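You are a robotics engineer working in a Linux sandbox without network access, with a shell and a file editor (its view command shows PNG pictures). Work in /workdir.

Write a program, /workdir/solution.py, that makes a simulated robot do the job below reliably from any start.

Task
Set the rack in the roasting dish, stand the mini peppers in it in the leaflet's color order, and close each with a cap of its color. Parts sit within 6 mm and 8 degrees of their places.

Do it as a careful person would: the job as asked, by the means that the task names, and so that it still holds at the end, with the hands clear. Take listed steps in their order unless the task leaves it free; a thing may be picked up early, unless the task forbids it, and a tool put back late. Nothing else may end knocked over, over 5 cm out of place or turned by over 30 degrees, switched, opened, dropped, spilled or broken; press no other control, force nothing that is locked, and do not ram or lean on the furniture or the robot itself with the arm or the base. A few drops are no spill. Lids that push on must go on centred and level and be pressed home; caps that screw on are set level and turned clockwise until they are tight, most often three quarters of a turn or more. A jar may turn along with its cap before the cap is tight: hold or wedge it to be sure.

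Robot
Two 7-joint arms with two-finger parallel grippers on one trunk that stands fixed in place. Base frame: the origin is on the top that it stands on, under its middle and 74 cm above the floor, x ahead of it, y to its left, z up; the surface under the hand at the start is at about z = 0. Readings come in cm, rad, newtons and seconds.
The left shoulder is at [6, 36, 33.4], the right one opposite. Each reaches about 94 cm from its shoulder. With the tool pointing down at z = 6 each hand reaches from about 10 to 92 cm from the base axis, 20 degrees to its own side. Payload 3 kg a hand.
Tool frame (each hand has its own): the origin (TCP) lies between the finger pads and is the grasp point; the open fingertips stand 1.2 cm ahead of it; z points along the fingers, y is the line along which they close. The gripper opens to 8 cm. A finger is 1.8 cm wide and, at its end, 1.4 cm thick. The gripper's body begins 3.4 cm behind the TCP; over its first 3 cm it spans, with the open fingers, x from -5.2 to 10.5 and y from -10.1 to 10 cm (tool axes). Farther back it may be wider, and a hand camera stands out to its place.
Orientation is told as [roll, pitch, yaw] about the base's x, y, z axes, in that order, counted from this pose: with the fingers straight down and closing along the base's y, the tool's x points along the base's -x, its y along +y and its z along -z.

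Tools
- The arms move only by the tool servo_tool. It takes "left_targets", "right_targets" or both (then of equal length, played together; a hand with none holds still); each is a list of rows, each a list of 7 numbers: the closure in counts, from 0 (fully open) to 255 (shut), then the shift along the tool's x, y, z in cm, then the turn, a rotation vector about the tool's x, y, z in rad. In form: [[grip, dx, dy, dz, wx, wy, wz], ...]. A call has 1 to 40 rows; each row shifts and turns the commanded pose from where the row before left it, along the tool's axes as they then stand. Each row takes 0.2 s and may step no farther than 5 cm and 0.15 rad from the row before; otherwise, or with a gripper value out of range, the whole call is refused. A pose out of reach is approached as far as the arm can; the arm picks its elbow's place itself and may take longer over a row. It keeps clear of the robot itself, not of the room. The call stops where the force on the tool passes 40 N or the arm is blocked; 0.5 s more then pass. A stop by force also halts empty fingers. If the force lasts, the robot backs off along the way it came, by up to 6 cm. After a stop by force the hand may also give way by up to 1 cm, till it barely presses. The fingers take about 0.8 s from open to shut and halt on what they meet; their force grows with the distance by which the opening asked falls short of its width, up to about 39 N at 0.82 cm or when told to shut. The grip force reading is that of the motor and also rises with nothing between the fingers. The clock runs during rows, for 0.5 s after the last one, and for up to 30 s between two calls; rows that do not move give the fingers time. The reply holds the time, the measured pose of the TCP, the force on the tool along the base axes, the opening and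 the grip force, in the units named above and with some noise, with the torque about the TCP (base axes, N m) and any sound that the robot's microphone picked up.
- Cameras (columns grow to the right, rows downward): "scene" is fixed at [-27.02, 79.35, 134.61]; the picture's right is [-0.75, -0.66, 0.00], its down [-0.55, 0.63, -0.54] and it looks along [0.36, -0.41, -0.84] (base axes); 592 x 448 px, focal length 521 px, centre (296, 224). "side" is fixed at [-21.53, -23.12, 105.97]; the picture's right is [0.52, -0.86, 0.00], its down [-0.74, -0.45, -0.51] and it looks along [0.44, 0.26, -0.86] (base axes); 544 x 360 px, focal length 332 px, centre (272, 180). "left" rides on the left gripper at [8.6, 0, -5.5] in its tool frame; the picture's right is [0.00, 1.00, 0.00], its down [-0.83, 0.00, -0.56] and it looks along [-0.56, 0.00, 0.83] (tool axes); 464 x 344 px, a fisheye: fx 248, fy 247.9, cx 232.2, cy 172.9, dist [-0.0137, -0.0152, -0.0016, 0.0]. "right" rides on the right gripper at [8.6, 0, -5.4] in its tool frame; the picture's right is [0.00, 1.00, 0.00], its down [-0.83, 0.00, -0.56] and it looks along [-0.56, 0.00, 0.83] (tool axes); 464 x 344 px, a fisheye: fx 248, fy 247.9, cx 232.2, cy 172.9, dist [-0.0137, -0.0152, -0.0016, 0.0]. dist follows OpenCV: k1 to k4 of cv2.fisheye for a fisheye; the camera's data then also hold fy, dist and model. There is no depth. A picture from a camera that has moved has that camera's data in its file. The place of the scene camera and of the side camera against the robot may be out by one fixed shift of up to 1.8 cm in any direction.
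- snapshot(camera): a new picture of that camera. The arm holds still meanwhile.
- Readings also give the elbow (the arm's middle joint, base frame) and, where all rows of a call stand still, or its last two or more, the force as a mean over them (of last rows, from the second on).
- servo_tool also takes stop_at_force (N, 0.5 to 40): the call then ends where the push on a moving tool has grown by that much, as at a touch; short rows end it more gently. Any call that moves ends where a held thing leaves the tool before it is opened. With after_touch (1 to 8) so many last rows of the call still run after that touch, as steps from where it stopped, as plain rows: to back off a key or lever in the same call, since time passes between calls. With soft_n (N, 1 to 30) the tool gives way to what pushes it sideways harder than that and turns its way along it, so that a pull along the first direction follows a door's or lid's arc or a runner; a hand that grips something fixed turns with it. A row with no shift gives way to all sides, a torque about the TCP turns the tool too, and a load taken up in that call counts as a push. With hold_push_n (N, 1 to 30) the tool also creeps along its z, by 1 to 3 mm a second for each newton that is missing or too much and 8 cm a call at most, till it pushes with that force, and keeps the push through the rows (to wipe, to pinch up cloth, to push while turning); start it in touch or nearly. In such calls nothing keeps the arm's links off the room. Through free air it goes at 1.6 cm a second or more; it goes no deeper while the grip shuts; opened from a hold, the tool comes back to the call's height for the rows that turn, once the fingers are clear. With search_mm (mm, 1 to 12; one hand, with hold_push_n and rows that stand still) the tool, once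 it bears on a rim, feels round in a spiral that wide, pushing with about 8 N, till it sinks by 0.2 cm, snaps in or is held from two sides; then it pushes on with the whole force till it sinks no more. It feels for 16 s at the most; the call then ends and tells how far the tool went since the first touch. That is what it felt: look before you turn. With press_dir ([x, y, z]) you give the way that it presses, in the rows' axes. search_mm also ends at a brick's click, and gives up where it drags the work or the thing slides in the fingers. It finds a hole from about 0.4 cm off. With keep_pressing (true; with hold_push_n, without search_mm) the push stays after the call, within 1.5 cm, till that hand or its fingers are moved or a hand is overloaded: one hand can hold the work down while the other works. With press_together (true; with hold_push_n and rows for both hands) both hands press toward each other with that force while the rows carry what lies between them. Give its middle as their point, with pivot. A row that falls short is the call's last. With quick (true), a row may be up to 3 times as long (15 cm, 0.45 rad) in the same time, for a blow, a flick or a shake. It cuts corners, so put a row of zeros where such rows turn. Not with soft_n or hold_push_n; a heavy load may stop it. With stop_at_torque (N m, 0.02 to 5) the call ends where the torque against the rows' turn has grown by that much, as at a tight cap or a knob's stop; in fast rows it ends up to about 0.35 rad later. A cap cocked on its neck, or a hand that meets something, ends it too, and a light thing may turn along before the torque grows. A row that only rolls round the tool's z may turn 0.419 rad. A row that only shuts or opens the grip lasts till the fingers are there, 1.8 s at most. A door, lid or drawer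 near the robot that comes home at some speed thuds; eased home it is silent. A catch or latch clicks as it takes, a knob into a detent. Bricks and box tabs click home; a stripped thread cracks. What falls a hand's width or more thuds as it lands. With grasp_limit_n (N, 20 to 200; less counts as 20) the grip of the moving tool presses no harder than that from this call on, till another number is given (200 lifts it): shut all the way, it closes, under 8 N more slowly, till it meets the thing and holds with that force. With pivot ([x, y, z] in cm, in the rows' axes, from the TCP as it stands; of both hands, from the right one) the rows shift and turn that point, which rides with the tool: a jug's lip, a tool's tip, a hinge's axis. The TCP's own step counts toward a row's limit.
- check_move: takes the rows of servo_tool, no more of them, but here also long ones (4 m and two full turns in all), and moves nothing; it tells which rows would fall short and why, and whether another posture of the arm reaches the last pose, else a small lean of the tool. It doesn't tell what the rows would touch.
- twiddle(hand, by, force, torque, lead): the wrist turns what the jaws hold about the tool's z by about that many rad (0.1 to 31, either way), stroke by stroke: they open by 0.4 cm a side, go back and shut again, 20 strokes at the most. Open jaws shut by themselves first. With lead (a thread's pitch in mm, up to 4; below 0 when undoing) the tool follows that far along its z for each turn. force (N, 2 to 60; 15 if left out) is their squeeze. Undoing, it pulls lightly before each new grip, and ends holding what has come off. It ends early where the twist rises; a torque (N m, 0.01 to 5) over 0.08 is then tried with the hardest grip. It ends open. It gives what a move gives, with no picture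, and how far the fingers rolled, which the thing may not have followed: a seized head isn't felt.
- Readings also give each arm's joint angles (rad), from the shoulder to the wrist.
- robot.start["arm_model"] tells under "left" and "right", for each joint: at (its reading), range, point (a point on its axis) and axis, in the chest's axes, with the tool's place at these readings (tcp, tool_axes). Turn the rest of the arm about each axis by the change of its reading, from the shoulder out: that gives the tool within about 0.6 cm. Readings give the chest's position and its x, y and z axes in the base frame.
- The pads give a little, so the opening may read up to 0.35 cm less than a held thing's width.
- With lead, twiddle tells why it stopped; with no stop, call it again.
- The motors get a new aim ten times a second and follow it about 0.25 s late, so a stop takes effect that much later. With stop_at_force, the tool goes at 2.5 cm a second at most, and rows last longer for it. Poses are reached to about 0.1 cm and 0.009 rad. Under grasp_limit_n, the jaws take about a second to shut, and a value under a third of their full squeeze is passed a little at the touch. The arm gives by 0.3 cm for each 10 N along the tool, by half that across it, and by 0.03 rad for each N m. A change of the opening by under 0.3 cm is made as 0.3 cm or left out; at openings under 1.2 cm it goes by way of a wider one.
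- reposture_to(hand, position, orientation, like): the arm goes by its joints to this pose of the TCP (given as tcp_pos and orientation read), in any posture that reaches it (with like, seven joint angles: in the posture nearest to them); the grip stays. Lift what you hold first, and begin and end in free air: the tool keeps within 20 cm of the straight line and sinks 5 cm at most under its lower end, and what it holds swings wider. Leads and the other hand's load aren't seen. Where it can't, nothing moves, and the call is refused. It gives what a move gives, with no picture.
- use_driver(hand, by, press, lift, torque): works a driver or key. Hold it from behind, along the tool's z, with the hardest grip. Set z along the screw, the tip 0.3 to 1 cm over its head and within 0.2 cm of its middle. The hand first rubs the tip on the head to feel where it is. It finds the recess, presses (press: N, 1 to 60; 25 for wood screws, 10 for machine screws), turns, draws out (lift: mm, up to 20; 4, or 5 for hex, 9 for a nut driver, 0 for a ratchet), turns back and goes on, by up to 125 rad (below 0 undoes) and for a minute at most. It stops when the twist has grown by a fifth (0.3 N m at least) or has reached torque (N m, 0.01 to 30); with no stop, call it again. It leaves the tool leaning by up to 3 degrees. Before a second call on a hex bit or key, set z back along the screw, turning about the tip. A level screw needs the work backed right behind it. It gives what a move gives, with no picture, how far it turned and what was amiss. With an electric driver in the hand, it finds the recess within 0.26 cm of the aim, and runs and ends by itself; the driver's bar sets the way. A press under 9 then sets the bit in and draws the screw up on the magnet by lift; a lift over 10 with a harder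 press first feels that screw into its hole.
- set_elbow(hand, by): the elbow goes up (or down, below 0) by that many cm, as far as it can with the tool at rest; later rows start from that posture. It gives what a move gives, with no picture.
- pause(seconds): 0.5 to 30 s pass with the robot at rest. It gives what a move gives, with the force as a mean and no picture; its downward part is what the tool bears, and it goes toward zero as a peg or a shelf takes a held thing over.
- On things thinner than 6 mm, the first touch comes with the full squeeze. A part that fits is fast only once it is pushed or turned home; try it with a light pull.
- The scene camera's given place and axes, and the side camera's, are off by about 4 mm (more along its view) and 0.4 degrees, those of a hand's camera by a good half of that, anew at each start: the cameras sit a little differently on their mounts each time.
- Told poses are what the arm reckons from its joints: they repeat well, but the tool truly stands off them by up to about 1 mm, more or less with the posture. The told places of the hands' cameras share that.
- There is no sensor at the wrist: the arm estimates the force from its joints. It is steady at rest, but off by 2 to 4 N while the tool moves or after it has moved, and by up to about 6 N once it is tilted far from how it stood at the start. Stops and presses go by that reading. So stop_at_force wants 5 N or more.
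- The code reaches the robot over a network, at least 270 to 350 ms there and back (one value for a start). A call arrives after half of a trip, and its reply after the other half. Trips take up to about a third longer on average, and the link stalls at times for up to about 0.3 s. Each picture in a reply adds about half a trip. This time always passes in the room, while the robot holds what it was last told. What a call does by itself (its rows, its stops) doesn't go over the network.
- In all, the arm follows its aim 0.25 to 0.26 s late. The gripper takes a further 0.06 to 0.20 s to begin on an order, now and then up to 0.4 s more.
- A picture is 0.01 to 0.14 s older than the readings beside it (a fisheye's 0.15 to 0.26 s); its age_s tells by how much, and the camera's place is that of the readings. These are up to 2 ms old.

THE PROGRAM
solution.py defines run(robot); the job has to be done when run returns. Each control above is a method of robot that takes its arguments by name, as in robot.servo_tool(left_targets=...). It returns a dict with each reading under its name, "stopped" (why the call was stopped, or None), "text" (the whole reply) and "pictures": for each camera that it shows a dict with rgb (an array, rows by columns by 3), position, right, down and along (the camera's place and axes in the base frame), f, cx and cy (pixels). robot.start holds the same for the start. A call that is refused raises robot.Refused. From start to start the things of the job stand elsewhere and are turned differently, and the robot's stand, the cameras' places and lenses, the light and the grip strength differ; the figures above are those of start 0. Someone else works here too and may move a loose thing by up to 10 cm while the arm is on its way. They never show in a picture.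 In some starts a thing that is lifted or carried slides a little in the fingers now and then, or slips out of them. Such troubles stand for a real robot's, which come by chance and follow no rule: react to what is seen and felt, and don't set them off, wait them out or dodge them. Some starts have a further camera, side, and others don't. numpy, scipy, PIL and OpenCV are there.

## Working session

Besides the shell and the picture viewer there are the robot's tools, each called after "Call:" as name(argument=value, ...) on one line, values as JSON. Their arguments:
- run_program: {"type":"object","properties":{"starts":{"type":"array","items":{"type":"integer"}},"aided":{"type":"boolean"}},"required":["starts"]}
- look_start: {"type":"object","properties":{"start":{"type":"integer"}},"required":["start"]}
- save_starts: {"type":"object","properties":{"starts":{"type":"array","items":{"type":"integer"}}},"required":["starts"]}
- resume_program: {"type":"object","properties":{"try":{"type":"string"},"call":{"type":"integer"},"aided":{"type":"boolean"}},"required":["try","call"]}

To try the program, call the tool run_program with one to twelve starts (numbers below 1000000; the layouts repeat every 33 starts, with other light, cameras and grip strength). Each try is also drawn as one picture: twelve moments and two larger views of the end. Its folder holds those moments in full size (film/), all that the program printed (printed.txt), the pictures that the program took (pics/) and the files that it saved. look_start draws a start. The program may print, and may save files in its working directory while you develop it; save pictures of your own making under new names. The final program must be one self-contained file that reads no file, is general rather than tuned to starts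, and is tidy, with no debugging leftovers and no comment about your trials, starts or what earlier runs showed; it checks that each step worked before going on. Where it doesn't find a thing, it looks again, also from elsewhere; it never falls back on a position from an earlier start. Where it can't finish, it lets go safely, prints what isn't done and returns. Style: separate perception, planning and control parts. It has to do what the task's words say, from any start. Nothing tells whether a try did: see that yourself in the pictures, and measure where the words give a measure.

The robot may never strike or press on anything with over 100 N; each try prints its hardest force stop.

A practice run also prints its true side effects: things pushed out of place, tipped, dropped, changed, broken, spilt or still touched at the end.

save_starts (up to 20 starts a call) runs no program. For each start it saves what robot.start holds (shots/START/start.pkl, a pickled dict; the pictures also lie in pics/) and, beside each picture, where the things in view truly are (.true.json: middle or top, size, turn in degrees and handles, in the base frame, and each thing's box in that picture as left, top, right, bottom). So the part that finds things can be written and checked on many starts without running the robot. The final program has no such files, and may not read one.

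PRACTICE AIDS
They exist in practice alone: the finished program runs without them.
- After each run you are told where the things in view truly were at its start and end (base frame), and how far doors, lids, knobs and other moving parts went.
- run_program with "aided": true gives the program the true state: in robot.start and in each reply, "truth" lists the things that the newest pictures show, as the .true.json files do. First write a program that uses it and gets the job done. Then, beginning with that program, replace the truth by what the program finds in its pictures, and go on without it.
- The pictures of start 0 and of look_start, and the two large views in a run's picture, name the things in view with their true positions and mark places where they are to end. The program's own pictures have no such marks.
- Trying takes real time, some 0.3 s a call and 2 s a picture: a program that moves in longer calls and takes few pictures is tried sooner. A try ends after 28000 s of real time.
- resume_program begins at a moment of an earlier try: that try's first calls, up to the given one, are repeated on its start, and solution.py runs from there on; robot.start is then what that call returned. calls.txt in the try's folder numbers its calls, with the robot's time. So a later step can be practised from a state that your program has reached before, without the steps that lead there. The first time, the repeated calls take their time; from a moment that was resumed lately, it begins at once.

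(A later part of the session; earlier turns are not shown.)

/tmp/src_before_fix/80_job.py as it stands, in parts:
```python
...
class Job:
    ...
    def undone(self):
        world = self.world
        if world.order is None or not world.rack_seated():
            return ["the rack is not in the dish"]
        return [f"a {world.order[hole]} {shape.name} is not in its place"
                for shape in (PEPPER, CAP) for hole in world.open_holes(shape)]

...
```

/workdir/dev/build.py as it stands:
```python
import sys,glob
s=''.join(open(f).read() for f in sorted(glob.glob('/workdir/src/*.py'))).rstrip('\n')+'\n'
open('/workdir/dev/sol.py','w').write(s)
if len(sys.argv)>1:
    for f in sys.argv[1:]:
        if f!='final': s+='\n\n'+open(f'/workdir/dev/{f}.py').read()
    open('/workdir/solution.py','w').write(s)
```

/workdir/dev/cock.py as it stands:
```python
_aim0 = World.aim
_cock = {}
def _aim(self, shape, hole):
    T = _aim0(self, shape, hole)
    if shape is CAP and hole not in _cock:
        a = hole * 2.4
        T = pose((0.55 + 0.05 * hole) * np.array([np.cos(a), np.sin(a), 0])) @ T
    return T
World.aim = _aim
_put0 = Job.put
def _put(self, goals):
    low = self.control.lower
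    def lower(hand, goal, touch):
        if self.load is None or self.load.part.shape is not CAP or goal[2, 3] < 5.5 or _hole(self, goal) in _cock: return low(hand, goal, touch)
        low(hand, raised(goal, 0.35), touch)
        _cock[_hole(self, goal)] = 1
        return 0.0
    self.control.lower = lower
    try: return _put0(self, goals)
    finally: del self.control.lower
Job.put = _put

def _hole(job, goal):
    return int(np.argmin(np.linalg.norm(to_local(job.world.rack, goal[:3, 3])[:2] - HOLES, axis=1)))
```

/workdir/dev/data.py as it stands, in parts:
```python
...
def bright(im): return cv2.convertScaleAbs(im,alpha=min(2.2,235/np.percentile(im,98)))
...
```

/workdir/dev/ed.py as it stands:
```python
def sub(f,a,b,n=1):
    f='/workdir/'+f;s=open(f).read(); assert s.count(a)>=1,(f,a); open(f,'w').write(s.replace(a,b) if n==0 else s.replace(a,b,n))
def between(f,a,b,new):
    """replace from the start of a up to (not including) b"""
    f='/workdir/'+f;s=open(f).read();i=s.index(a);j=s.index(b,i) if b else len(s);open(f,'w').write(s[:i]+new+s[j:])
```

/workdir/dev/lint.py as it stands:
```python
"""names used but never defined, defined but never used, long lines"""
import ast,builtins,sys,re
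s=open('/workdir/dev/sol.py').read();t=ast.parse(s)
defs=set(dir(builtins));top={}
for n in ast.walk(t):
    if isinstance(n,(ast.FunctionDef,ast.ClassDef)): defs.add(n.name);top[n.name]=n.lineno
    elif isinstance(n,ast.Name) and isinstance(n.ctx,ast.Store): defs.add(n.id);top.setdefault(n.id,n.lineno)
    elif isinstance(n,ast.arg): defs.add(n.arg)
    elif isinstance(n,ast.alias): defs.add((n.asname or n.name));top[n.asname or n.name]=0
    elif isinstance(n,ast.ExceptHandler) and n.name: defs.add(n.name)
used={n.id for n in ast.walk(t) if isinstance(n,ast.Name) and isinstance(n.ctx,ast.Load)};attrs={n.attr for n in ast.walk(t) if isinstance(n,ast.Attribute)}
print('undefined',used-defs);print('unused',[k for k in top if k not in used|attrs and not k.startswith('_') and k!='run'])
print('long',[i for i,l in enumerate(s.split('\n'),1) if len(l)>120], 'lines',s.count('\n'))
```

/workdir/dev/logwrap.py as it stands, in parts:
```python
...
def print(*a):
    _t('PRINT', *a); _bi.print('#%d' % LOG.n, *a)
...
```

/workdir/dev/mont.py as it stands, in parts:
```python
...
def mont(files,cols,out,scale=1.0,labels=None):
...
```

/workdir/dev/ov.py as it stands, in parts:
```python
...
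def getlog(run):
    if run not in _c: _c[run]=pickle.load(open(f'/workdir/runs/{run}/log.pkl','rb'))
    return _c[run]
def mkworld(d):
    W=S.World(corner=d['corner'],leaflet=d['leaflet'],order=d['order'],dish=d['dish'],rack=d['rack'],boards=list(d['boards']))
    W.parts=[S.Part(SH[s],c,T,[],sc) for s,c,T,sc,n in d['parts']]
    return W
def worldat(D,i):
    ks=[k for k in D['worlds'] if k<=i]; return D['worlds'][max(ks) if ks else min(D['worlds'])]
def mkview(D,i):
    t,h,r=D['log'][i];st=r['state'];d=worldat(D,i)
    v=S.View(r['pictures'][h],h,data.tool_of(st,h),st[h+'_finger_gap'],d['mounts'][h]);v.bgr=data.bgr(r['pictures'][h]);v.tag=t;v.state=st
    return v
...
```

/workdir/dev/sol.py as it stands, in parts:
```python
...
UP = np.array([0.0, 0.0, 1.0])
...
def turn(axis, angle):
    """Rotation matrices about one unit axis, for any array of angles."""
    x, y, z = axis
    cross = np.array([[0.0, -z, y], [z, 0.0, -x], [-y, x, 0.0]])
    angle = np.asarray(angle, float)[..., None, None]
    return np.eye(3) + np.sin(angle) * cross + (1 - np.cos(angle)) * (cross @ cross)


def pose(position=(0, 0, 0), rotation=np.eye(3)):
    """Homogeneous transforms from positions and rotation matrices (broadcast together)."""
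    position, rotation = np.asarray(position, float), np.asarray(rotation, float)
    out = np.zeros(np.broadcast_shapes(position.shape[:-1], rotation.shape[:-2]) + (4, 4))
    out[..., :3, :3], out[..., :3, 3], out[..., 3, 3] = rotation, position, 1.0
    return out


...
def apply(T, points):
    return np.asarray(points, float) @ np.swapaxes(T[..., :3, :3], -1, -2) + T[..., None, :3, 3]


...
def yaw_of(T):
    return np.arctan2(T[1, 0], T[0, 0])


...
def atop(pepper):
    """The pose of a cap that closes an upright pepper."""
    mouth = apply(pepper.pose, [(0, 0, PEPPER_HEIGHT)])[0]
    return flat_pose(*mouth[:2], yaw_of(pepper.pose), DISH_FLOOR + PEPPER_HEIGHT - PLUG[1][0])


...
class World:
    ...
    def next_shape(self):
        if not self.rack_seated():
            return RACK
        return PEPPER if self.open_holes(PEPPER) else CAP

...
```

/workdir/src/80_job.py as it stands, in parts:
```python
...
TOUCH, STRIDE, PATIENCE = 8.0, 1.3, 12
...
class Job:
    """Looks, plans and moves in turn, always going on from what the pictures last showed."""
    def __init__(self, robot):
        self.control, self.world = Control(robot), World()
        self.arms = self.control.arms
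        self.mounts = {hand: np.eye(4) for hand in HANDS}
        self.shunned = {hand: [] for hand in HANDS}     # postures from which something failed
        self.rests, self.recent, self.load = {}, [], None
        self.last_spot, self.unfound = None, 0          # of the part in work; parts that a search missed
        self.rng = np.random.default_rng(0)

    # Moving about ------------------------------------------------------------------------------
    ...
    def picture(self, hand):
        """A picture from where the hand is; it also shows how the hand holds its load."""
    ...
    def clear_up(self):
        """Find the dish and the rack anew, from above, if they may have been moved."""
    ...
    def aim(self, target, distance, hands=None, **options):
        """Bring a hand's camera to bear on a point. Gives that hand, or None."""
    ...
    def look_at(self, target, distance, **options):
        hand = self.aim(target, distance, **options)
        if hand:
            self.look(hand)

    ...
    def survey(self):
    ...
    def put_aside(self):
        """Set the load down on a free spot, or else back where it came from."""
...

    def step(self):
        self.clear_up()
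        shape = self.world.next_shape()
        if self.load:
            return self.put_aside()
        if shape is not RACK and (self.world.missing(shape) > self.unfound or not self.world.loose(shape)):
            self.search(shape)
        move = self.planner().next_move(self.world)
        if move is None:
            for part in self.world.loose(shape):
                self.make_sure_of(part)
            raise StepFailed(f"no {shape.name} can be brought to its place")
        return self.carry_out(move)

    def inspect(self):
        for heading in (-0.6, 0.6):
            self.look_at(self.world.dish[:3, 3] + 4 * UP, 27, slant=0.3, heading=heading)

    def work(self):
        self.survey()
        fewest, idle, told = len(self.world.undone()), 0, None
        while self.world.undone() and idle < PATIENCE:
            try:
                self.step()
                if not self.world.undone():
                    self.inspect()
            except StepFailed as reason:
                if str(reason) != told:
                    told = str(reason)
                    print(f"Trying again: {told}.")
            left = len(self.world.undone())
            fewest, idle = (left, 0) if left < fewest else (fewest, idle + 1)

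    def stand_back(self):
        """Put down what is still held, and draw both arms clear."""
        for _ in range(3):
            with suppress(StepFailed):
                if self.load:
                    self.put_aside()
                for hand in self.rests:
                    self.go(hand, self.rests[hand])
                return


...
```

```bash
cd /workdir && cat dev/rp.py; ls dev; tail -32 runs/022_start3/trace.txt | cut -c1-200; cat src/20_view.py
```

```text
"""helpers to replay planning on a logged world"""
import sys,time;sys.path.insert(0,'/workdir/dev')
from ov import *
np.set_printoptions(precision=2,suppress=True,linewidth=200)
def setup(run,i=None):
    D=getlog(run);i=len(D['log'])-1 if i is None else i
    W=mkworld(worldat(D,i));st=D['log'][i][2]['state']
    for p in W.parts: p.proven=p.score>0.8
    arms={h:S.Arm(D['start'],h) for h in S.HANDS};q={h:np.array(st[h+'_joint angles']) for h in S.HANDS}
    q0={h:np.array(D['start'][h+'_joint angles']) for h in S.HANDS}
    rests={h:S.Space(arms,h,q0,S.world_solids(W)).rest(W.corner) for h in S.HANDS}
    return W,S.Planner(arms,q,rests,{h:[] for h in S.HANDS})
def near(W,x,y): return min(W.parts,key=lambda p:np.linalg.norm(p.centre[:2]-(x,y)))
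def picks(W,P,p):
    print(p,p.centre,p.pose[:3,2])
    for h in S.HANDS:
        for g in S.GRIPS[p.shape]:
            ps=[x for x in P.picks(W,h,p,g) if x];b=S.cheapest(ps)
            print('  ',h,g.width,len(ps),b and (round(b.cost,1),b.tool[:3,2],b.tool[:3,1],b.gap))
base.py
build.py
bump.py
cam.py
caps.py
cock.py
colstat.py
data.py
e1.py
e2.py
e3.py
e4.py
e5.py
e6.py
e7.py
e8.py
ed.py
evalone.py
evalparts.py
fitrule.py
fitshape.py
hits.sh
judge.py
kin.py
labels.py
lint.py
logwrap.py
maps.py
mlp.py
mont.py
mounts.pkl
ov.py
parts.pkl
q.py
rp.py
scatter.py
showlog.py
sol.py
summ.py
t1.py
t2.py
tr.sh
wire.py
worlds.pkl
x.py
#439 t900 c90    servo left [35.88, 7.62, 14.47] gap 4.53 F [-1.6, -0.4, -2.6]   
#440 t904 c90    servo left [36.06, 7.51, 7.52] gap 4.53 F [-1.1, -1.1, -2.3] {'stop_at_force': 8.0}  
#440 t904 c90 release orange cap c[36.2, 7.2, 6.84] tilt0 s0.97 v1
#441 t906 c90    servo left [36.07, 7.51, 7.54] gap 5.74 F [-1.1, -1.1, -2.2]   
#442 t908 c90    servo left [36.04, 7.56, 16.55] gap 5.74 F [-2.1, -1.9, -1.1]   
#443 t908 c91 take_in -> pic102 11P 8C dish[30.38, 18.44, -82.64] rack[30.42, 18.55, 0.4, 97.12]
#443 t908 c91 next_move -> green cap hole 6 cost 2.6
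#444 t911 c91    repos left [35.21, 15.48, 16.6] gap 5.74 F [-2.1, -1.6, -3.0]   
#445 t912 c91    servo left [35.2, 15.46, 16.59] gap 7.04 F [-1.9, -1.8, -3.1]   
#446 t912 c92 take_in -> pic103 11P 8C dish[30.42, 18.44, -82.65] rack[30.42, 18.55, 0.4, 97.12]
#446 t912 c92 stand_back 
   yellow pepper c[11.18, 95.4, 2.53] tilt85 s0.62 v1 UNPROVEN
   yellow pepper c[5.91, 99.14, 2.46] tilt84 s0.72 v1 UNPROVEN
   yellow pepper c[1.66, 86.24, 2.49] tilt85 s0.69 v1 UNPROVEN
   orange pepper c[24.81, 29.96, 3.3] tilt0 s0.97 v3
   green pepper c[25.72, 22.26, 3.3] tilt0 s0.81 v3
   red pepper c[33.29, 31.18, 3.3] tilt0 s0.96 v3
   yellow pepper c[26.8, 14.23, 3.3] tilt0 s0.98 v3
   yellow pepper c[34.32, 23.45, 3.3] tilt0 s0.96 v3
   green pepper c[35.23, 15.27, 3.3] tilt0 s0.98 v3
   red pepper c[27.89, 6.26, 3.3] tilt0 s0.97 v3
   orange pepper c[36.07, 7.39, 3.3] tilt0 s0.98 v3
   orange cap c[24.96, 30.08, 6.59] tilt1 s0.98 v3
   green cap c[25.87, 22.15, 6.65] tilt1 s0.99 v3
   red cap c[33.16, 31.29, 6.52] tilt1 s0.98 v3
   yellow cap c[26.69, 14.17, 6.58] tilt3 s0.99 v3
   yellow cap c[34.13, 23.41, 6.58] tilt1 s0.99 v3
   red cap c[27.85, 6.28, 6.61] tilt5 s0.99 v3
   green cap c[35.25, 15.1, 6.67] tilt1 s0.99 v3
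   orange cap c[36.2, 7.26, 6.56] tilt0 s0.99 v2
#447 t916 c92    repos left [42.09, 60.94, 43.45] gap 7.04 F [-1.0, -0.8, -3.2]   
#447 t916 c92 PRINT The job is done.
# ----------------------------------------------------------------------------------------------
# Perception: pictures, edges and the fit of a pose to them
# ----------------------------------------------------------------------------------------------

WARM, YELLOW, GREEN, DULL, HOLLOW, UNSURE = range(6)
LABELS = {"red": WARM, "orange": WARM, "yellow": YELLOW, "green": GREEN}


def ramp(value, low, high):
    return np.clip((value - low) / (high - low), 0.0, 1.0)


def colour_maps(u, v, value):
    """How surely each pixel is red or orange, yellow, green, or none of them.

    u is its share of red over green, v of green over blue. Glare pales a bright skin, while wood
    and stuffing are reddest in the shade; so the bounds go by the pixel's value and by the wood.
    """
    def by_value(*bounds):
        return np.interp(value, (60, 130, 200), bounds)

    wooden = (u > 0.08) & (u < 0.38) & (v > -0.05) & (v < 0.3) & (value > 35)
    wood = np.percentile(u[wooden], 90) if wooden.sum() > 2000 else 0.27
    margins = [np.minimum(u - by_value(0.17, 0.3, 0.55) * v - wood - by_value(0.13, 0.05, -0.06), u - 1.1 * v),
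               np.minimum(v - 0.86 * u - by_value(0.12, 0.11, 0.06), u + 0.19 * v - 0.06),
               np.minimum(0.63 * v - u - by_value(0.09, 0.11, 0.13), 0.06 - u - 0.19 * v)]
    colours = [ramp(margin, -width, width) for margin, width in zip(margins, (0.06, 0.07, 0.07))]
    colours[YELLOW] *= 1 - cv2.dilate(colours[GREEN], np.ones((5, 5))) * (u < 0.12)
    return np.stack(colours + [1 - np.max(colours, 0)]).astype(np.float32)


def finger_hulls(gap):
    """Convex pieces (tool frame) that cover what a hand's camera sees of its own gripper."""
    tip = np.vstack([grid((-1.05, 1.05), (-0.1, 1.6), (1.4,)), grid((-1.2, 1.2), (-0.1, 2.1), (-0.9,))])
    root = np.vstack([grid((-1.2, 1.2), (0.2, 2.1), (-0.6,)), grid((-1.3, 1.3), (1.0, 3.1), (-3.6,))])
    fingers = [(piece + (0, gap / 2, 0)) * (1, side, 1) for piece in (tip, root) for side in (1, -1)]
    return fingers + [grid((-2.3, 2.3), (y, y + 1.5), (-3.15, -6.0)) for y in np.arange(-10.5, 10, 1.5)]


class View:
    """A picture of a hand's fisheye camera, with the maps that things are looked for in.

    Its masks tell where it shows the gripper (blind), a carried part and other parts (crowded).
    """

    def __init__(self, picture, hand, tool, gap, mount, screens=()):
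        axes = np.array([picture["right"], picture["down"], picture["along"]], float).T
        self.hand, self.tool, self.screens = hand, tool, list(screens)
        self.told = pose(picture["position"], Rotation.from_matrix(axes).as_matrix())
        self.frame = self.told @ mount
        self.focal = np.array([picture["f"], picture["fy"]], float)
        self.centre = np.array([picture["cx"], picture["cy"]], float)
        self.lens = np.r_[np.asarray(picture["dist"], float)[::-1], 1.0]

        self.rgb = r, g, b = cv2.split(cv2.GaussianBlur(picture["rgb"].astype(np.float32), (0, 0), 0.7))
        value = np.maximum(np.maximum(r, g), b) + 6
        self.chroma = np.stack([r - g, g - b]) / value
        self.colours = colour_maps(*self.chroma, value)
        self.maps = {"bright": np.log(value), "light": np.log(g + 6), "pale": np.log(b + 6),
                     "warm": np.log((r + 6) / (b + 6))}

        rows, columns = np.indices(value.shape)
        self.blind = (np.hypot(columns - self.centre[0], rows - self.centre[1]) > self.focal[0]).astype(np.uint8)
        self.carried, self.crowded = np.zeros_like(self.blind), np.zeros_like(self.blind)
        for hull in finger_hulls(gap):
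            self.fill(self.blind, apply(tool, hull), 1)

    @property
    def eye(self):
        return self.frame[:3, 3]

    def faces(self, point):
        return dot(unit(point - self.eye), self.frame[:3, 2]) > 0.25

    def screened(self, points):
        """Whether one of the solids that the picture was told of hides each point."""
        rays = np.linspace(self.eye, points, 16)[1:-1]
        return np.any([solid.distance(rays).min(0) < 1.0 for solid in self.screens], axis=0)

    def project(self, points):
        local = to_local(self.frame, points)
        across = np.linalg.norm(local[..., :2], axis=-1, keepdims=True) + 1e-9
        angle = np.arctan2(across, local[..., 2:])
        bent = angle * np.polyval(self.lens, np.minimum(angle, 1.3) ** 2)
        return local[..., :2] / across * bent * self.focal + self.centre

    def meet(self, pixels, height):
        """Where the rays of the pixels meet a level plane."""
        flat = (np.asarray(pixels, float) - self.centre) / self.focal
        bent = angle = np.linalg.norm(flat, axis=-1, keepdims=True) + 1e-9
        for _ in range(5):
            angle = bent / np.polyval(self.lens, angle ** 2)
        rays = np.concatenate([flat / bent * np.sin(angle), np.cos(angle)], -1) @ self.frame[:3, :3].T
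        return self.eye + rays * (height - self.eye[2]) / np.minimum(rays[..., 2:], -1e-3)

    def fill(self, image, points, value):
        """Paint the convex outline of the points."""
        corners = cv2.convexHull(np.round(self.project(points) * 16).astype(np.int32))
        cv2.fillConvexPoly(image, corners, int(value), cv2.LINE_8, 4)


def lookup(image, pixels, outside=0, order=0):
    return map_coordinates(image, (pixels[..., 1], pixels[..., 0]), order=order, cval=outside)


def falls(image, spots):
    """By how much the image falls at each spot of some search lines."""
    return -8.0 * gaussian_filter1d(lookup(image, spots, order=1), 1.6, axis=-1, order=1, mode="nearest")


def edge_offsets(fall, steps):
    """For each search line: where its nearest strong fall is, and how clear that is."""
    best = np.argmax((np.minimum(fall, 0.3 + 0.3 * fall) * np.exp(-(steps / steps[-1]) ** 2))[:, 1:-1], -1) + 1
    rows = np.arange(len(best))
    for _ in range(3):
        best = np.clip(best + np.sign(fall[rows, best + 1] - fall[rows, best - 1]).astype(int)
                       * (np.maximum(fall[rows, best + 1], fall[rows, best - 1]) > fall[rows, best]), 1, len(steps) - 2)
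    before, peak, after = (fall[rows, best + shift] for shift in (-1, 0, 1))
    between = np.clip(0.5 * (before - after) / np.minimum(before - 2 * peak + after, -1e-6), -1, 1)
    return steps[best] + between * (steps[1] - steps[0]), ramp(peak, 0.04, 0.25)


@dataclass
class Edges:
    """Points of a model, and how far (cm, along normal) a picture's edges lie from them."""
    view: View
    points: np.ndarray
    normals: np.ndarray
    offsets: np.ndarray
    clarity: np.ndarray
    weights: np.ndarray

    def levers(self, origin):
        return np.c_[self.normals, np.cross(self.points - origin, self.normals)]


def find_edges(view, points, normals, reach, signal):
    """Search across a contour. normals point out of it and across the line of sight."""
    pixels = view.project(points)
    per_cm = (view.project(points + 0.1 * normals) - pixels) / 0.1
    scale = np.linalg.norm(per_cm, axis=-1)
    half = int(2 * (reach * np.median(scale) + 3))
    steps = np.arange(-half, half + 1) / 2
    offsets, clarity = edge_offsets(signal(pixels[:, None] + steps[:, None] * unit(per_cm)[:, None]), steps)
    return Edges(view, points, normals, offsets / scale, clarity, clarity / (0.15 ** 2 + (1.5 / scale) ** 2))


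def least_squares(rows, offsets, weights, stiffness, pull, reach):
    """The step that best explains the offsets, discounting outliers, against a spring."""
    step = np.zeros(rows.shape[1])
    for width in (2.0, 1.0, 0.6, 0.4):
        trust = weights / (1 + ((offsets - rows @ step) / (width * reach)) ** 2) ** 2
        step = np.linalg.solve(rows.T * trust @ rows + stiffness, rows.T @ (trust * offsets) + stiffness @ pull)
    return step


def difference(T, start):
    """The change that nudged() needs to take the start to the pose."""
    return np.r_[T[:3, 3] - start[:3, 3], Rotation.from_matrix(T[:3, :3] @ start[:3, :3].T).as_rotvec()]


def springs(shift, spin, axes=np.eye(3)):
    """A stiffness that lets a pose move by about so much along and about the given axes."""
    both = np.kron(np.eye(2), axes)
    return both @ np.diag(1 / np.r_[shift, spin] ** 2) @ both.T


def fit_pose(T, gather, anchor, stiffness, reaches):
    """Move a pose onto the edges that gather(pose, reach) finds; springs tie it to anchor(pose)."""
    for reach in reaches:
        found = gather(T, reach)
        if not found:
            break
        T = nudged(T, least_squares(np.vstack([e.levers(T[:3, 3]) for e in found]),
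                                    np.concatenate([e.offsets for e in found]),
                                    np.concatenate([e.weights for e in found]),
                                    stiffness, difference(anchor(T), T), reach))
    return T
```

```bash
cd /workdir && cat src/50_plan.py && cat dev/ov.py
```

```text
# ----------------------------------------------------------------------------------------------
# Planning: postures and paths
# ----------------------------------------------------------------------------------------------

LINK_MARGIN, SELF_MARGIN, PATH_MARGIN, BUMP_MARGIN = 1.5, 1.0, 2.0, 6.0
JOINT_WEIGHTS = np.array([1.0, 1.0, 1.0, 1.0, 0.7, 0.7, 0.5])
CAMERA_MOUNT = pose((8.6, 0, -5.5), np.array([(0, 1, 0), (-0.827, 0, -0.562), (-0.562, 0, 0.827)]).T)


def travel(q_from, q_to):
    return np.linalg.norm((q_from - q_to) * JOINT_WEIGHTS, axis=-1)


class Space:
    """The free space of one arm, with the other arm standing still."""

    def __init__(self, arms, hand, postures, solids):
        other = other_hand(hand)
        self.hand, self.arm, self.q = hand, arms[hand], postures[hand]
        self.column = base_solids(self.arm)
        self.solids = solids + base_solids(arms[other]) + arm_solids(arms[other], postures[other])

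    def hand_room(self, tools, spheres):
        return clearance(self.solids + self.column, placed(tools, spheres))

    def arm_room(self, q):
        """How far the links keep from the room, the arm itself and its bumps, beyond their margins."""
        links, tool = self.arm.link_balls(q)
        outline = np.vstack([balls(grid((0,), (-7.6, 0, 7.6), (-6.5,)), 3.4), balls([(9.2, 0, -6.4)], 2.1),
                             balls([(0, 7.6, -13.7)], 2.4)])
        far_end = np.concatenate([links[..., 10:, :], placed(tool, outline)], -2)
        apart = far_end[..., :, None, :] - links[..., None, :4, :] * (1, 1, 1, -1)
        own = np.min(np.linalg.norm(apart[..., :3], axis=-1) - apart[..., 3], (-1, -2))
        own = np.minimum(own, clearance(self.column, links[..., 8:, :]))
        room = np.minimum(clearance(self.solids, links) - LINK_MARGIN, own - SELF_MARGIN)
        for bump in self.arm.bumps:
            room = np.minimum(room, np.linalg.norm(links - bump, axis=-1)[..., 10:].max(-1) - BUMP_MARGIN)
        return room

    def strain(self, q, room):
        """The cost of a posture: near an obstacle, near a joint limit or with the wrist twisted."""
        return (0.25 * np.maximum(3.0 - room, 0) ** 2 + 6.0 * np.maximum(0.4 - self.arm.slack(q), 0)
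                + 0.15 * (q[..., 2] ** 2 + q[..., 4] ** 2))

    def stances(self, tools, rolls=36):
        """The free postures for the tool poses: (index of the pose, posture, cost).

        For a pose nearby they include the posture that a straight move from here ends in.
        """
        index, q = self.arm.postures(tools, rolls)
        here = self.arm.forward(self.q)[0]
        near = np.flatnonzero((np.linalg.norm(tools[:, :3, 3] - here[:3, 3], axis=1) < 14.0)
                              & (np.sum(tools[:, :3, :3] * here[:3, :3], (1, 2)) > 1 + 2 * np.cos(0.5)))
        if len(near):
            glided = self.arm.follow(np.tile(self.q, (len(near), 1)), tools[near])[:, -1]
            good = self.arm.slack(glided) > 0.1
            index, q = np.r_[index, near[good]], np.r_[q, glided[good]]
        room = self.arm_room(q)
        free = room > 0
        return index[free], q[free], self.strain(q[free], room[free])

    def passable(self, q_from, q_to, spheres, margin, keep_level):
        q = np.linspace(q_from, q_to, 3 + int(np.abs(q_to - q_from).max() / 0.035))
        tools = self.arm.forward(q)[0]
        points = tools[:, :3, 3]
        if points[:, 2].min() < points[[0, -1], 2].min() - 4.0:
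            return False
        if np.linalg.norm(points - np.linspace(points[0], points[-1], len(q)), axis=1).max() > 17.0:
            return False
        if keep_level and dot(tools[:, 2, :3], tools[0, 2, :3]).min() < np.cos(keep_level):
            return False
        room = self.arm_room(q)
        if room.min() < min(0.0, room[0] - 0.1, room[-1] - 0.1):
            return False
        room = self.hand_room(tools, spheres)
        return room.min() >= min(margin, room[0] - 0.1, room[-1] - 0.1)

    def route(self, goal, spheres, rng, barred=(), keep_level=None):
        """Postures to go through, joint by joint, from the present one to the goal; or None."""
        ends = np.array([self.q, goal])
        tools = self.arm.forward(ends)[0]
        lifted = [self.arm.follow(ends, raised(tools, height))[:, -1] for height in (6, 14, 24)]
        for spread in (0.15, 0.35, 0.7):
            anchors = np.concatenate([ends] + lifted)
            share = rng.random((160, 1))
            extra = (share * anchors[0::2][rng.integers(4, size=160)]
                     + (1 - share) * anchors[1::2][rng.integers(4, size=160)] + rng.normal(0, spread, (160, 7)))
            extra = np.concatenate(lifted + [extra])
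            free = (self.arm.slack(extra) > 0.1) & (self.arm_room(extra) > 0.5)
            free &= self.hand_room(self.arm.forward(extra)[0], spheres) > PATH_MARGIN + 0.5
            nodes = np.concatenate([ends, extra[free][:70]])
            path = self.search(nodes, spheres, barred, keep_level)
            if path is not None:
                return path
        return None

    def search(self, nodes, spheres, barred, keep_level):
        """The shortest way from node 0 to node 1; edges are checked only once they are on it."""
        lengths = travel(nodes[:, None], nodes[None]) + 0.4
        for q_from, q_to in barred:
            lengths[np.outer(travel(nodes, q_from) < 0.1, travel(nodes, q_to) < 0.1)] = np.inf
        checked = set()
        for _ in range(150):
            before = dijkstra(np.where(np.isfinite(lengths), lengths, 0), indices=0, return_predecessors=True)[1]
            if before[1] < 0:
                return None
            path = [1]
            while path[0] != 0:
                path.insert(0, before[path[0]])
            for edge in zip(path, path[1:]):
                if edge not in checked and not self.passable(*nodes[list(edge)], spheres, PATH_MARGIN, keep_level):
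                    lengths[edge] = lengths[edge[::-1]] = np.inf
                    break
                checked.add(edge)
            else:
                return nodes[path[1:]]
        return None

    def rest(self, corner):
        """A posture with the hand drawn up and out of the other arm's way."""
        x, y, z = self.arm.shoulder
        spots = [(x + ahead, max(y + np.sign(y) * 25, corner[1] + 17), z + 10) for ahead in (30, 36)]
        _, q, strain = self.stances(pose(spots, TOOL_DOWN))
        return q[np.argmin(strain + 0.3 * np.abs(q[:, 6]))] if len(q) else self.q

    def lookouts(self, target, distance, spheres, slant=0.0, heading=None, away_from=None, count=4):
        """Postures, best first, whose camera sees the target from about that distance.

        slant is the angle of the line of sight from the vertical; heading, if given, is the way
        that the camera faces; away_from is a point that the camera should keep well off.
        """
        headings = np.arange(16) * np.pi / 8 if heading is None else heading + np.array([0, -0.2, 0.2])
        options = grid(headings, slant + np.array([0, -0.25, 0.25]), (1.0, 1.25, 1.6))
        facing = turn(UP, options[:, 0])
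        sight = facing @ turn((0, 1, 0), -options[:, 1]) @ -UP
        pitch = np.radians(34 - 8) - options[:, 1]
        tools = pose(rotation=facing @ turn((0, 1, 0), pitch) @ TOOL_DOWN)
        eyes = np.asarray(target) - sight * distance * options[:, 2:]
        tools[:, :3, 3] = eyes - tools[:, :3, :3] @ CAMERA_MOUNT[:3, 3]
        cost = 4.0 * np.abs(options[:, 1] - slant) + 4.0 * (options[:, 2] - 1)
        if heading is not None:
            cost += 3.0 * np.abs(options[:, 0] - heading)
        if away_from is not None:
            cost += 12.0 * np.maximum(dot(-sight, unit(np.asarray(away_from) - target)) - 0.75, 0)
        free = np.flatnonzero(self.hand_room(tools, spheres) > PATH_MARGIN + 1.0)
        index, q, strain = self.stances(tools[free], rolls=24)
        total = cost[free[index]] + strain + travel(q, self.q)
        return distinct(q[np.argsort(total)], count)


def distinct(postures, count):
    """The first few postures that differ clearly from each other."""
    chosen = []
    while len(postures) and len(chosen) < count:
        chosen.append(postures[0])
        postures = postures[travel(postures, postures[0]) > 0.5]
    return chosen


"""ov.py RUN cols scale idx... : pictures with the believed world drawn in"""
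import sys,pickle,numpy as np,cv2
sys.path.insert(0,'/workdir/dev')
import data; from data import S,dots,bright; from mont import mont
SH={'pepper':S.PEPPER,'cap':S.CAP,'rack':S.RACK}
_c={}
def getlog(run):
    if run not in _c: _c[run]=pickle.load(open(f'/workdir/runs/{run}/log.pkl','rb'))
    return _c[run]
def mkworld(d):
    W=S.World(corner=d['corner'],leaflet=d['leaflet'],order=d['order'],dish=d['dish'],rack=d['rack'],boards=list(d['boards']))
    W.parts=[S.Part(SH[s],c,T,[],sc) for s,c,T,sc,n in d['parts']]
    return W
def worldat(D,i):
    ks=[k for k in D['worlds'] if k<=i]; return D['worlds'][max(ks) if ks else min(D['worlds'])]
def mkview(D,i):
    t,h,r=D['log'][i];st=r['state'];d=worldat(D,i)
    v=S.View(r['pictures'][h],h,data.tool_of(st,h),st[h+'_finger_gap'],d['mounts'][h]);v.bgr=data.bgr(r['pictures'][h]);v.tag=t;v.state=st
    return v
COL={'red':(255,0,255),'orange':(0,200,255),'yellow':(255,255,255),'green':(255,255,0)}
def draw(W,v,load=None,sc=2):
    im=cv2.resize(bright(v.bgr),None,fx=sc,fy=sc,interpolation=cv2.INTER_CUBIC)
    if W.dish is not None: dots(im,v.project(S.DISH_EDGES.at(W.dish)[0]),(255,0,0),sc)
    if W.rack is not None: dots(im,v.project(S.RACK_EDGES.at(W.rack)[0]),(0,255,0),sc)
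    for p in W.parts+([load] if load else []):
        if p.shape is S.RACK: dots(im,v.project(S.RACK_EDGES.at(p.pose)[0]),(0,255,0),sc);continue
        if S.dot(S.unit(p.centre-v.eye),v.frame[:3,2])<0.3: continue
        for pts,l in S.pieces(W,p,v.eye): dots(im,v.project(S.contour(v,pts,24)[0]),COL[p.colour],sc,0.8)
        u=v.project(p.centre)*sc;cv2.putText(im,'%s%.2f'%(p.shape.name[0],p.score),(int(u[0])-18,int(u[1])),0,0.42,(255,255,255),1,cv2.LINE_AA)
    return im
def show(run,idx,cols,scale,out='/workdir/view/a.png'):
    D=getlog(run);ims=[]
    for i in idx:
        d=worldat(D,i);W=mkworld(d);l=d['load']
        ims.append(draw(W,mkview(D,i),l and S.Part(SH[l[0]],l[1],l[2],[],l[3])))
    mont(ims,cols,out,scale/2,[f'{i} {D["log"][i][0]} {D["log"][i][1]}' for i in idx])
if __name__=='__main__': show(sys.argv[1],[int(a) for a in sys.argv[4:]],int(sys.argv[2]),float(sys.argv[3]))
```

```bash
cd /workdir && cat > dev/x.py <<'EOF'
from ed import *
sub('src/80_job.py',"""    def step(self):
        self.clear_up()
        shape = self.world.next_shape()
        if self.load:
            return self.put_aside()
""","""    def step(self):
        self.clear_up()
        shape = self.world.next_shape()
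        if self.load:
            return self.put_aside()
        if not self.world.undone():
            return self.inspect()
""")
between('src/80_job.py',"    def inspect(self):","    def stand_back","""    def inspect(self):
        for heading in (-0.6, 0.6):
            self.look_at(self.world.dish[:3, 3] + 4 * UP, 27, slant=0.3, heading=heading)
        self.approved = not self.world.undone()

    def work(self):
        self.survey()
        fewest, idle, told = len(self.world.undone()), 0, None
        while not self.approved and idle < PATIENCE:
            try:
                self.step()
            except StepFailed as reason:
                if str(reason) != told:
                    told = str(reason)
                    print(f"Trying again: {told}.")
            left = len(self.world.undone())
            fewest, idle = (left, 0) if left < fewest else (fewest, idle + 1)

""")
sub('src/80_job.py',"""        self.rng = np.random.default_rng(0)
""","""        self.approved = False                           # by a last look at the filled dish
        self.rng = np.random.default_rng(0)
""")
EOF
cd dev && python3 x.py && cd .. && cat > dev/cock2.py <<'EOF'
cocked_if_off = lambda pepper, T: pose(0.5 * (T[:3, 3] + atop(pepper)[:3, 3]), turn(UP, yaw_of(T)))
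def _inspect(self):
    for slant in (0.3, 0.7, 1.0):
        for heading in (-1.3, -0.6, 0.0, 0.6, 1.3):
            hand = self.aim(self.world.dish[:3, 3] + 5 * UP, 25, slant=slant, heading=heading)
            hand and self.picture(hand)
    for side in (-8, 8):
        for slant in (0.7, 1.0):
            for heading in (-0.7, 0.7):
                hand = self.aim(apply(self.world.dish, [(side, 0, 6)])[0], 20, slant=slant, heading=heading)
                hand and self.picture(hand)
    self.approved = True
Job.inspect = _inspect
EOF
sed -i 's/(0.55 + 0.05 \* hole)/(0.4 + 0.05 * hole)/' dev/cock.py && python3 dev/build.py cock cock2 logwrap && python3 dev/lint.py
```

```text
undefined set()
unused []
long [] lines 2474
```

Call:
run_program(starts=[34,41,47], aided=true)

```text
start 34: the program ran to its end; ended at 743 s after 374 calls; force stops 0; side effects: none; picture: runs/023_start34/film.png
truly, at the start (base frame, cm): cream roasting dish middle [32.4, 17.1, 1.7], turned -93.0 degrees; steel pepper rack middle [27.6, 57.0, 2.5], turned -86.0 degrees; red mini pepper middle [15.7, -24.7, 2.8], turned 54.0 degrees; red pepper cap middle [52.0, 54.6, 2.9], turned -90.0 degrees; yellow mini pepper middle [34.4, -8.4, 3.8], turned 14.0 degrees; yellow pepper cap middle [43.9, 43.0, 2.9], turned 8.0 degrees; green mini pepper middle [35.7, -35.6, 3.8], turned 37.0 degrees; green pepper cap middle [44.0, 70.1, 2.9], turned -10.0 degrees; orange mini pepper middle [25.2, -9.1, 3.8], turned 112.0 degrees; orange pepper cap middle [54.4, 61.3, 2.9], turned 10.0 degrees; orange mini pepper middle [33.7, -18.3, 3.8], turned 9.0 degrees; orange pepper cap middle [55.3, 47.4, 2.9], turned 20.0 degrees; green mini pepper middle [15.9, -16.2, 2.8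], turned -25.0 degrees; green pepper cap middle [43.3, 51.9, 2.9], turned 18.0 degrees; yellow mini pepper middle [25.2, -41.0, 2.8], turned 36.0 degrees; yellow pepper cap middle [53.7, 76.2, 2.3], turned 42.0 degrees
truly, at the end (base frame, cm): cream roasting dish middle [32.4, 17.1, 1.7], turned -93.0 degrees; steel pepper rack middle [32.3, 17.1, 2.9], turned -93.0 degrees; red mini pepper middle [37.2, 28.8, 3.2], turned 17.0 degrees; red pepper cap middle [37.4, 29.0, 7.7], turned -59.0 degrees; yellow mini pepper middle [27.8, 13.1, 3.2], turned 35.0 degrees; yellow pepper cap middle [28.0, 13.0, 7.7], turned 15.0 degrees; green mini pepper middle [28.2, 21.4, 3.2], turned 3.0 degrees; green pepper cap middle [36.2, 12.8, 7.3], turned -70.0 degrees; orange mini pepper middle [28.7, 29.2, 3.2], turned 68.0 degrees; orange pepper cap middle [36.0, 4.8, 7.3], turned 12.0 degrees; orange mini pepper middle [35.8, 4.8, 3.2], turned 32.0 degrees; orange pepper cap middle [28.5, 29.0, 7.7], turned -24.0 degrees; green mini pepper middle [36.3, 12.7, 3.2], turned 68.0 degrees; green pepper cap middle [28.0, 21.7, 7.7], turned -180.0 degrees; yellow mini pepper middle [37.0, 20.6, 3.2], turned 57.0 degrees; yellow pepper cap middle [37.0, 20.5, 7.3], turned -141.0 degrees
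#374 The job is done.
cpu 65 pics 91 t 742.9

start 41: the program ran to its end; ended at 793 s after 397 calls; force stops 0; side effects: none; picture: runs/023_start41/film.png
truly, at the start (base frame, cm): cream roasting dish middle [32.4, 17.9, 1.7], turned -87.0 degrees; steel pepper rack middle [27.3, 62.3, 2.5], turned -88.0 degrees; red mini pepper middle [15.0, -16.5, 2.8], turned 53.0 degrees; red pepper cap middle [51.9, 54.6, 2.9], turned -90.0 degrees; yellow mini pepper middle [33.1, -8.3, 3.8], turned -36.0 degrees; yellow pepper cap middle [44.0, 46.9, 2.9], turned -50.0 degrees; green mini pepper middle [37.4, -36.5, 3.8], turned 72.0 degrees; green pepper cap middle [42.4, 71.9, 2.9], turned -24.0 degrees; orange mini pepper middle [24.6, -23.5, 3.8], turned -173.0 degrees; orange pepper cap middle [54.1, 62.1, 2.9], turned 156.0 degrees; orange mini pepper middle [33.5, -18.1, 3.8], turned 11.0 degrees; orange pepper cap middle [54.6, 44.1, 2.9], turned -100.0 degrees; green mini pepper middle [21.7, -7.9, 3.8], turned -15.0 degrees; green pepper cap middle [44.0, 54.6, 2.9], turned 110.0 degrees; yellow mini pepper middle [22.6, -37.8, 3.8], turned -63.0 degrees; yellow pepper cap middle [51.2, 73.0, 2.9], turned 27.0 degrees
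truly, at the end (base frame, cm): cream roasting dish middle [32.4, 17.9, 1.7], turned -87.0 degrees; steel pepper rack middle [32.5, 17.8, 2.9], turned -87.0 degrees; red mini pepper middle [28.8, 5.8, 3.2], turned 6.0 degrees; red pepper cap middle [28.6, 5.8, 7.3], turned -71.0 degrees; yellow mini pepper middle [36.5, 22.1, 3.2], turned -16.0 degrees; yellow pepper cap middle [36.5, 21.9, 7.3], turned 132.0 degrees; green mini pepper middle [36.9, 14.2, 3.2], turned 38.0 degrees; green pepper cap middle [36.8, 14.4, 7.7], turned -166.0 degrees; orange mini pepper middle [27.3, 29.4, 3.2], turned 125.0 degrees; orange pepper cap middle [27.3, 29.3, 7.3], turned 125.0 degrees; orange mini pepper middle [37.4, 6.1, 3.2], turned 37.0 degrees; orange pepper cap middle [37.6, 6.2, 7.3], turned 136.0 degrees; green mini pepper middle [28.1, 21.7, 3.2], turned -43.0 degrees; green pepper cap middle [28.0, 22.1, 7.7], turned -2.0 degrees; yellow mini pepper middle [28.6, 13.8, 3.2], turned -169.0 degrees; yellow pepper cap middle [28.8, 13.7, 7.7], turned -57.0 degrees
#281 Trying again: the green cap slipped out of the fingers.
#397 The job is done.
cpu 71 pics 96 t 792.5

start 47: the program ran to its end; ended at 973 s after 486 calls; force stops 0; side effects: none; picture: runs/023_start47/film.png
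truly, at the start (base frame, cm): cream roasting dish middle [32.8, 18.1, 1.7], turned -90.0 degrees; steel pepper rack middle [27.4, 61.2, 2.5], turned -92.0 degrees; red mini pepper middle [21.9, -17.6, 3.8], turned 92.0 degrees; red pepper cap middle [51.9, 54.6, 2.9], turned -90.0 degrees; yellow mini pepper middle [29.8, -10.5, 3.8], turned -176.0 degrees; yellow pepper cap middle [44.0, 46.9, 2.9], turned -50.0 degrees; green mini pepper middle [44.3, -34.8, 2.3], turned -92.0 degrees; green pepper cap middle [44.0, 70.2, 2.9], turned -10.0 degrees; orange mini pepper middle [17.8, -24.6, 2.8], turned 178.0 degrees; orange pepper cap middle [51.9, 62.4, 2.9], turned 30.0 degrees; orange mini pepper middle [33.3, -18.5, 3.8], turned 10.0 degrees; orange pepper cap middle [57.6, 45.6, 2.3], turned -20.0 degrees; green mini pepper middle [14.8, -13.7, 2.8], turned 94.0 degrees; green pepper cap middle [44.0, 54.6, 2.9], turned 110.0 degrees; yellow mini pepper middle [27.5, -36.4, 3.8], turned -169.0 degrees; yellow pepper cap middle [54.8, 76.3, 2.1], turned 75.0 degrees
truly, at the end (base frame, cm): cream roasting dish middle [32.8, 18.1, 1.7], turned -90.0 degrees; steel pepper rack middle [32.9, 18.4, 2.9], turned -90.0 degrees; red mini pepper middle [37.4, 30.4, 3.2], turned -116.0 degrees; red pepper cap middle [28.4, 6.1, 7.3], turned 117.0 degrees; yellow mini pepper middle [28.9, 14.4, 3.2], turned 128.0 degrees; yellow pepper cap middle [37.2, 21.9, 7.7], turned 144.0 degrees; green mini pepper middle [28.8, 22.3, 3.2], turned 15.0 degrees; green pepper cap middle [28.7, 22.6, 7.7], turned -134.0 degrees; orange mini pepper middle [28.4, 30.2, 3.2], turned 144.0 degrees; orange pepper cap middle [28.3, 29.8, 7.7], turned -7.0 degrees; orange mini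 pepper middle [37.3, 6.3, 3.2], turned 34.0 degrees; orange pepper cap middle [37.5, 6.3, 7.7], turned -143.0 degrees; green mini pepper middle [37.2, 14.5, 3.2], turned 109.0 degrees; green pepper cap middle [37.1, 14.6, 7.3], turned 116.0 degrees; yellow mini pepper middle [37.2, 22.2, 3.2], turned -100.0 degrees; yellow pepper cap middle [29.1, 14.2, 7.7], turned 21.0 degrees
#139 Trying again: the yellow pepper slipped out of the fingers.
#269 Trying again: the yellow cap need not go there after all.
#272 Trying again: the yellow cap could not be set down there.
#486 The job is done.
cpu 82 pics 114 t 973.1
```

```bash
cd /workdir/dev && export OMP_NUM_THREADS=1 && python3 - <<'EOF'
from rp import *
D=getlog('023_start34');n=len(D['log']);print(n)
for i in range(n-23,n):
    v=mkview(D,i);W=mkworld(worldat(D,i));d=W.dish[:3,3]+[0,0,5]-v.eye
    print(i,D['log'][i][1],v.eye,np.linalg.norm(d).round(1),'slant',np.arccos(-d[2]/np.linalg.norm(d)).round(2),'head',np.arctan2(d[1],d[0]).round(2))
ims=[cv2.resize(bright(mkview(D,i).bgr),None,fx=1.6,fy=1.6,interpolation=cv2.INTER_CUBIC) for i in (n-22,n-17,n-11,n-1)]
mont(ims,2,'/workdir/view/a.png',1,['']*4)
EOF
```

```text
91
68 left [30.23 24.1  29.13] 25.2 slant 0.29 head -1.29
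69 left [26.07 21.21 29.19] 25.3 slant 0.3 head -0.59
70 left [24.75 17.05 29.12] 25.3 slant 0.3 head 0.0
71 left [25.96 12.82 29.08] 25.3 slant 0.31 head 0.59
72 left [30.1   9.76 29.12] 25.3 slant 0.31 head 1.28
73 left [29.27 27.53 27.78] 25.2 slant 0.45 head -1.29
74 left [23.15 23.15 27.76] 25.3 slant 0.45 head -0.59
75 left [21.19 17.02 27.79] 25.3 slant 0.45 head 0.0
76 left [18.72  7.84 24.35] 25.4 slant 0.7 head 0.6
77 left [27.78  1.32 24.39] 25.4 slant 0.7 head 1.29
78 left [29.84 50.76 26.78] 40.2 slant 1.0 head -1.5
79 left [18.02 26.66 23.54] 25.3 slant 0.75 head -0.59
80 left [10.96 17.   18.68] 25.3 slant 1.0 head 0.0
81 left [14.64  5.05 18.69] 25.3 slant 1.0 head 0.6
82 left [27.58  0.44 23.52] 25.3 slant 0.75 head 1.3
83 left [25.99 30.64 24.28] 24.4 slant 0.66 head -1.14
84 left [25.93 19.37 24.26] 20.4 slant 0.34 head -0.35
85 left [22.18 33.81 20.89] 25.2 slant 0.89 head -1.03
86 left [19.46  8.32 19.71] 21.4 slant 0.81 head 0.6
87 left [24.97 14.69 24.3 ] 20.8 slant 0.38 head 0.31
88 left [21.68  0.61 21.46] 25.6 slant 0.87 head 1.0
89 left [18.64 20.03 16.97] 18.4 slant 0.86 head -0.21
90 left [16.7   0.81 17.  ] 25.5 slant 1.08 head 0.81
```

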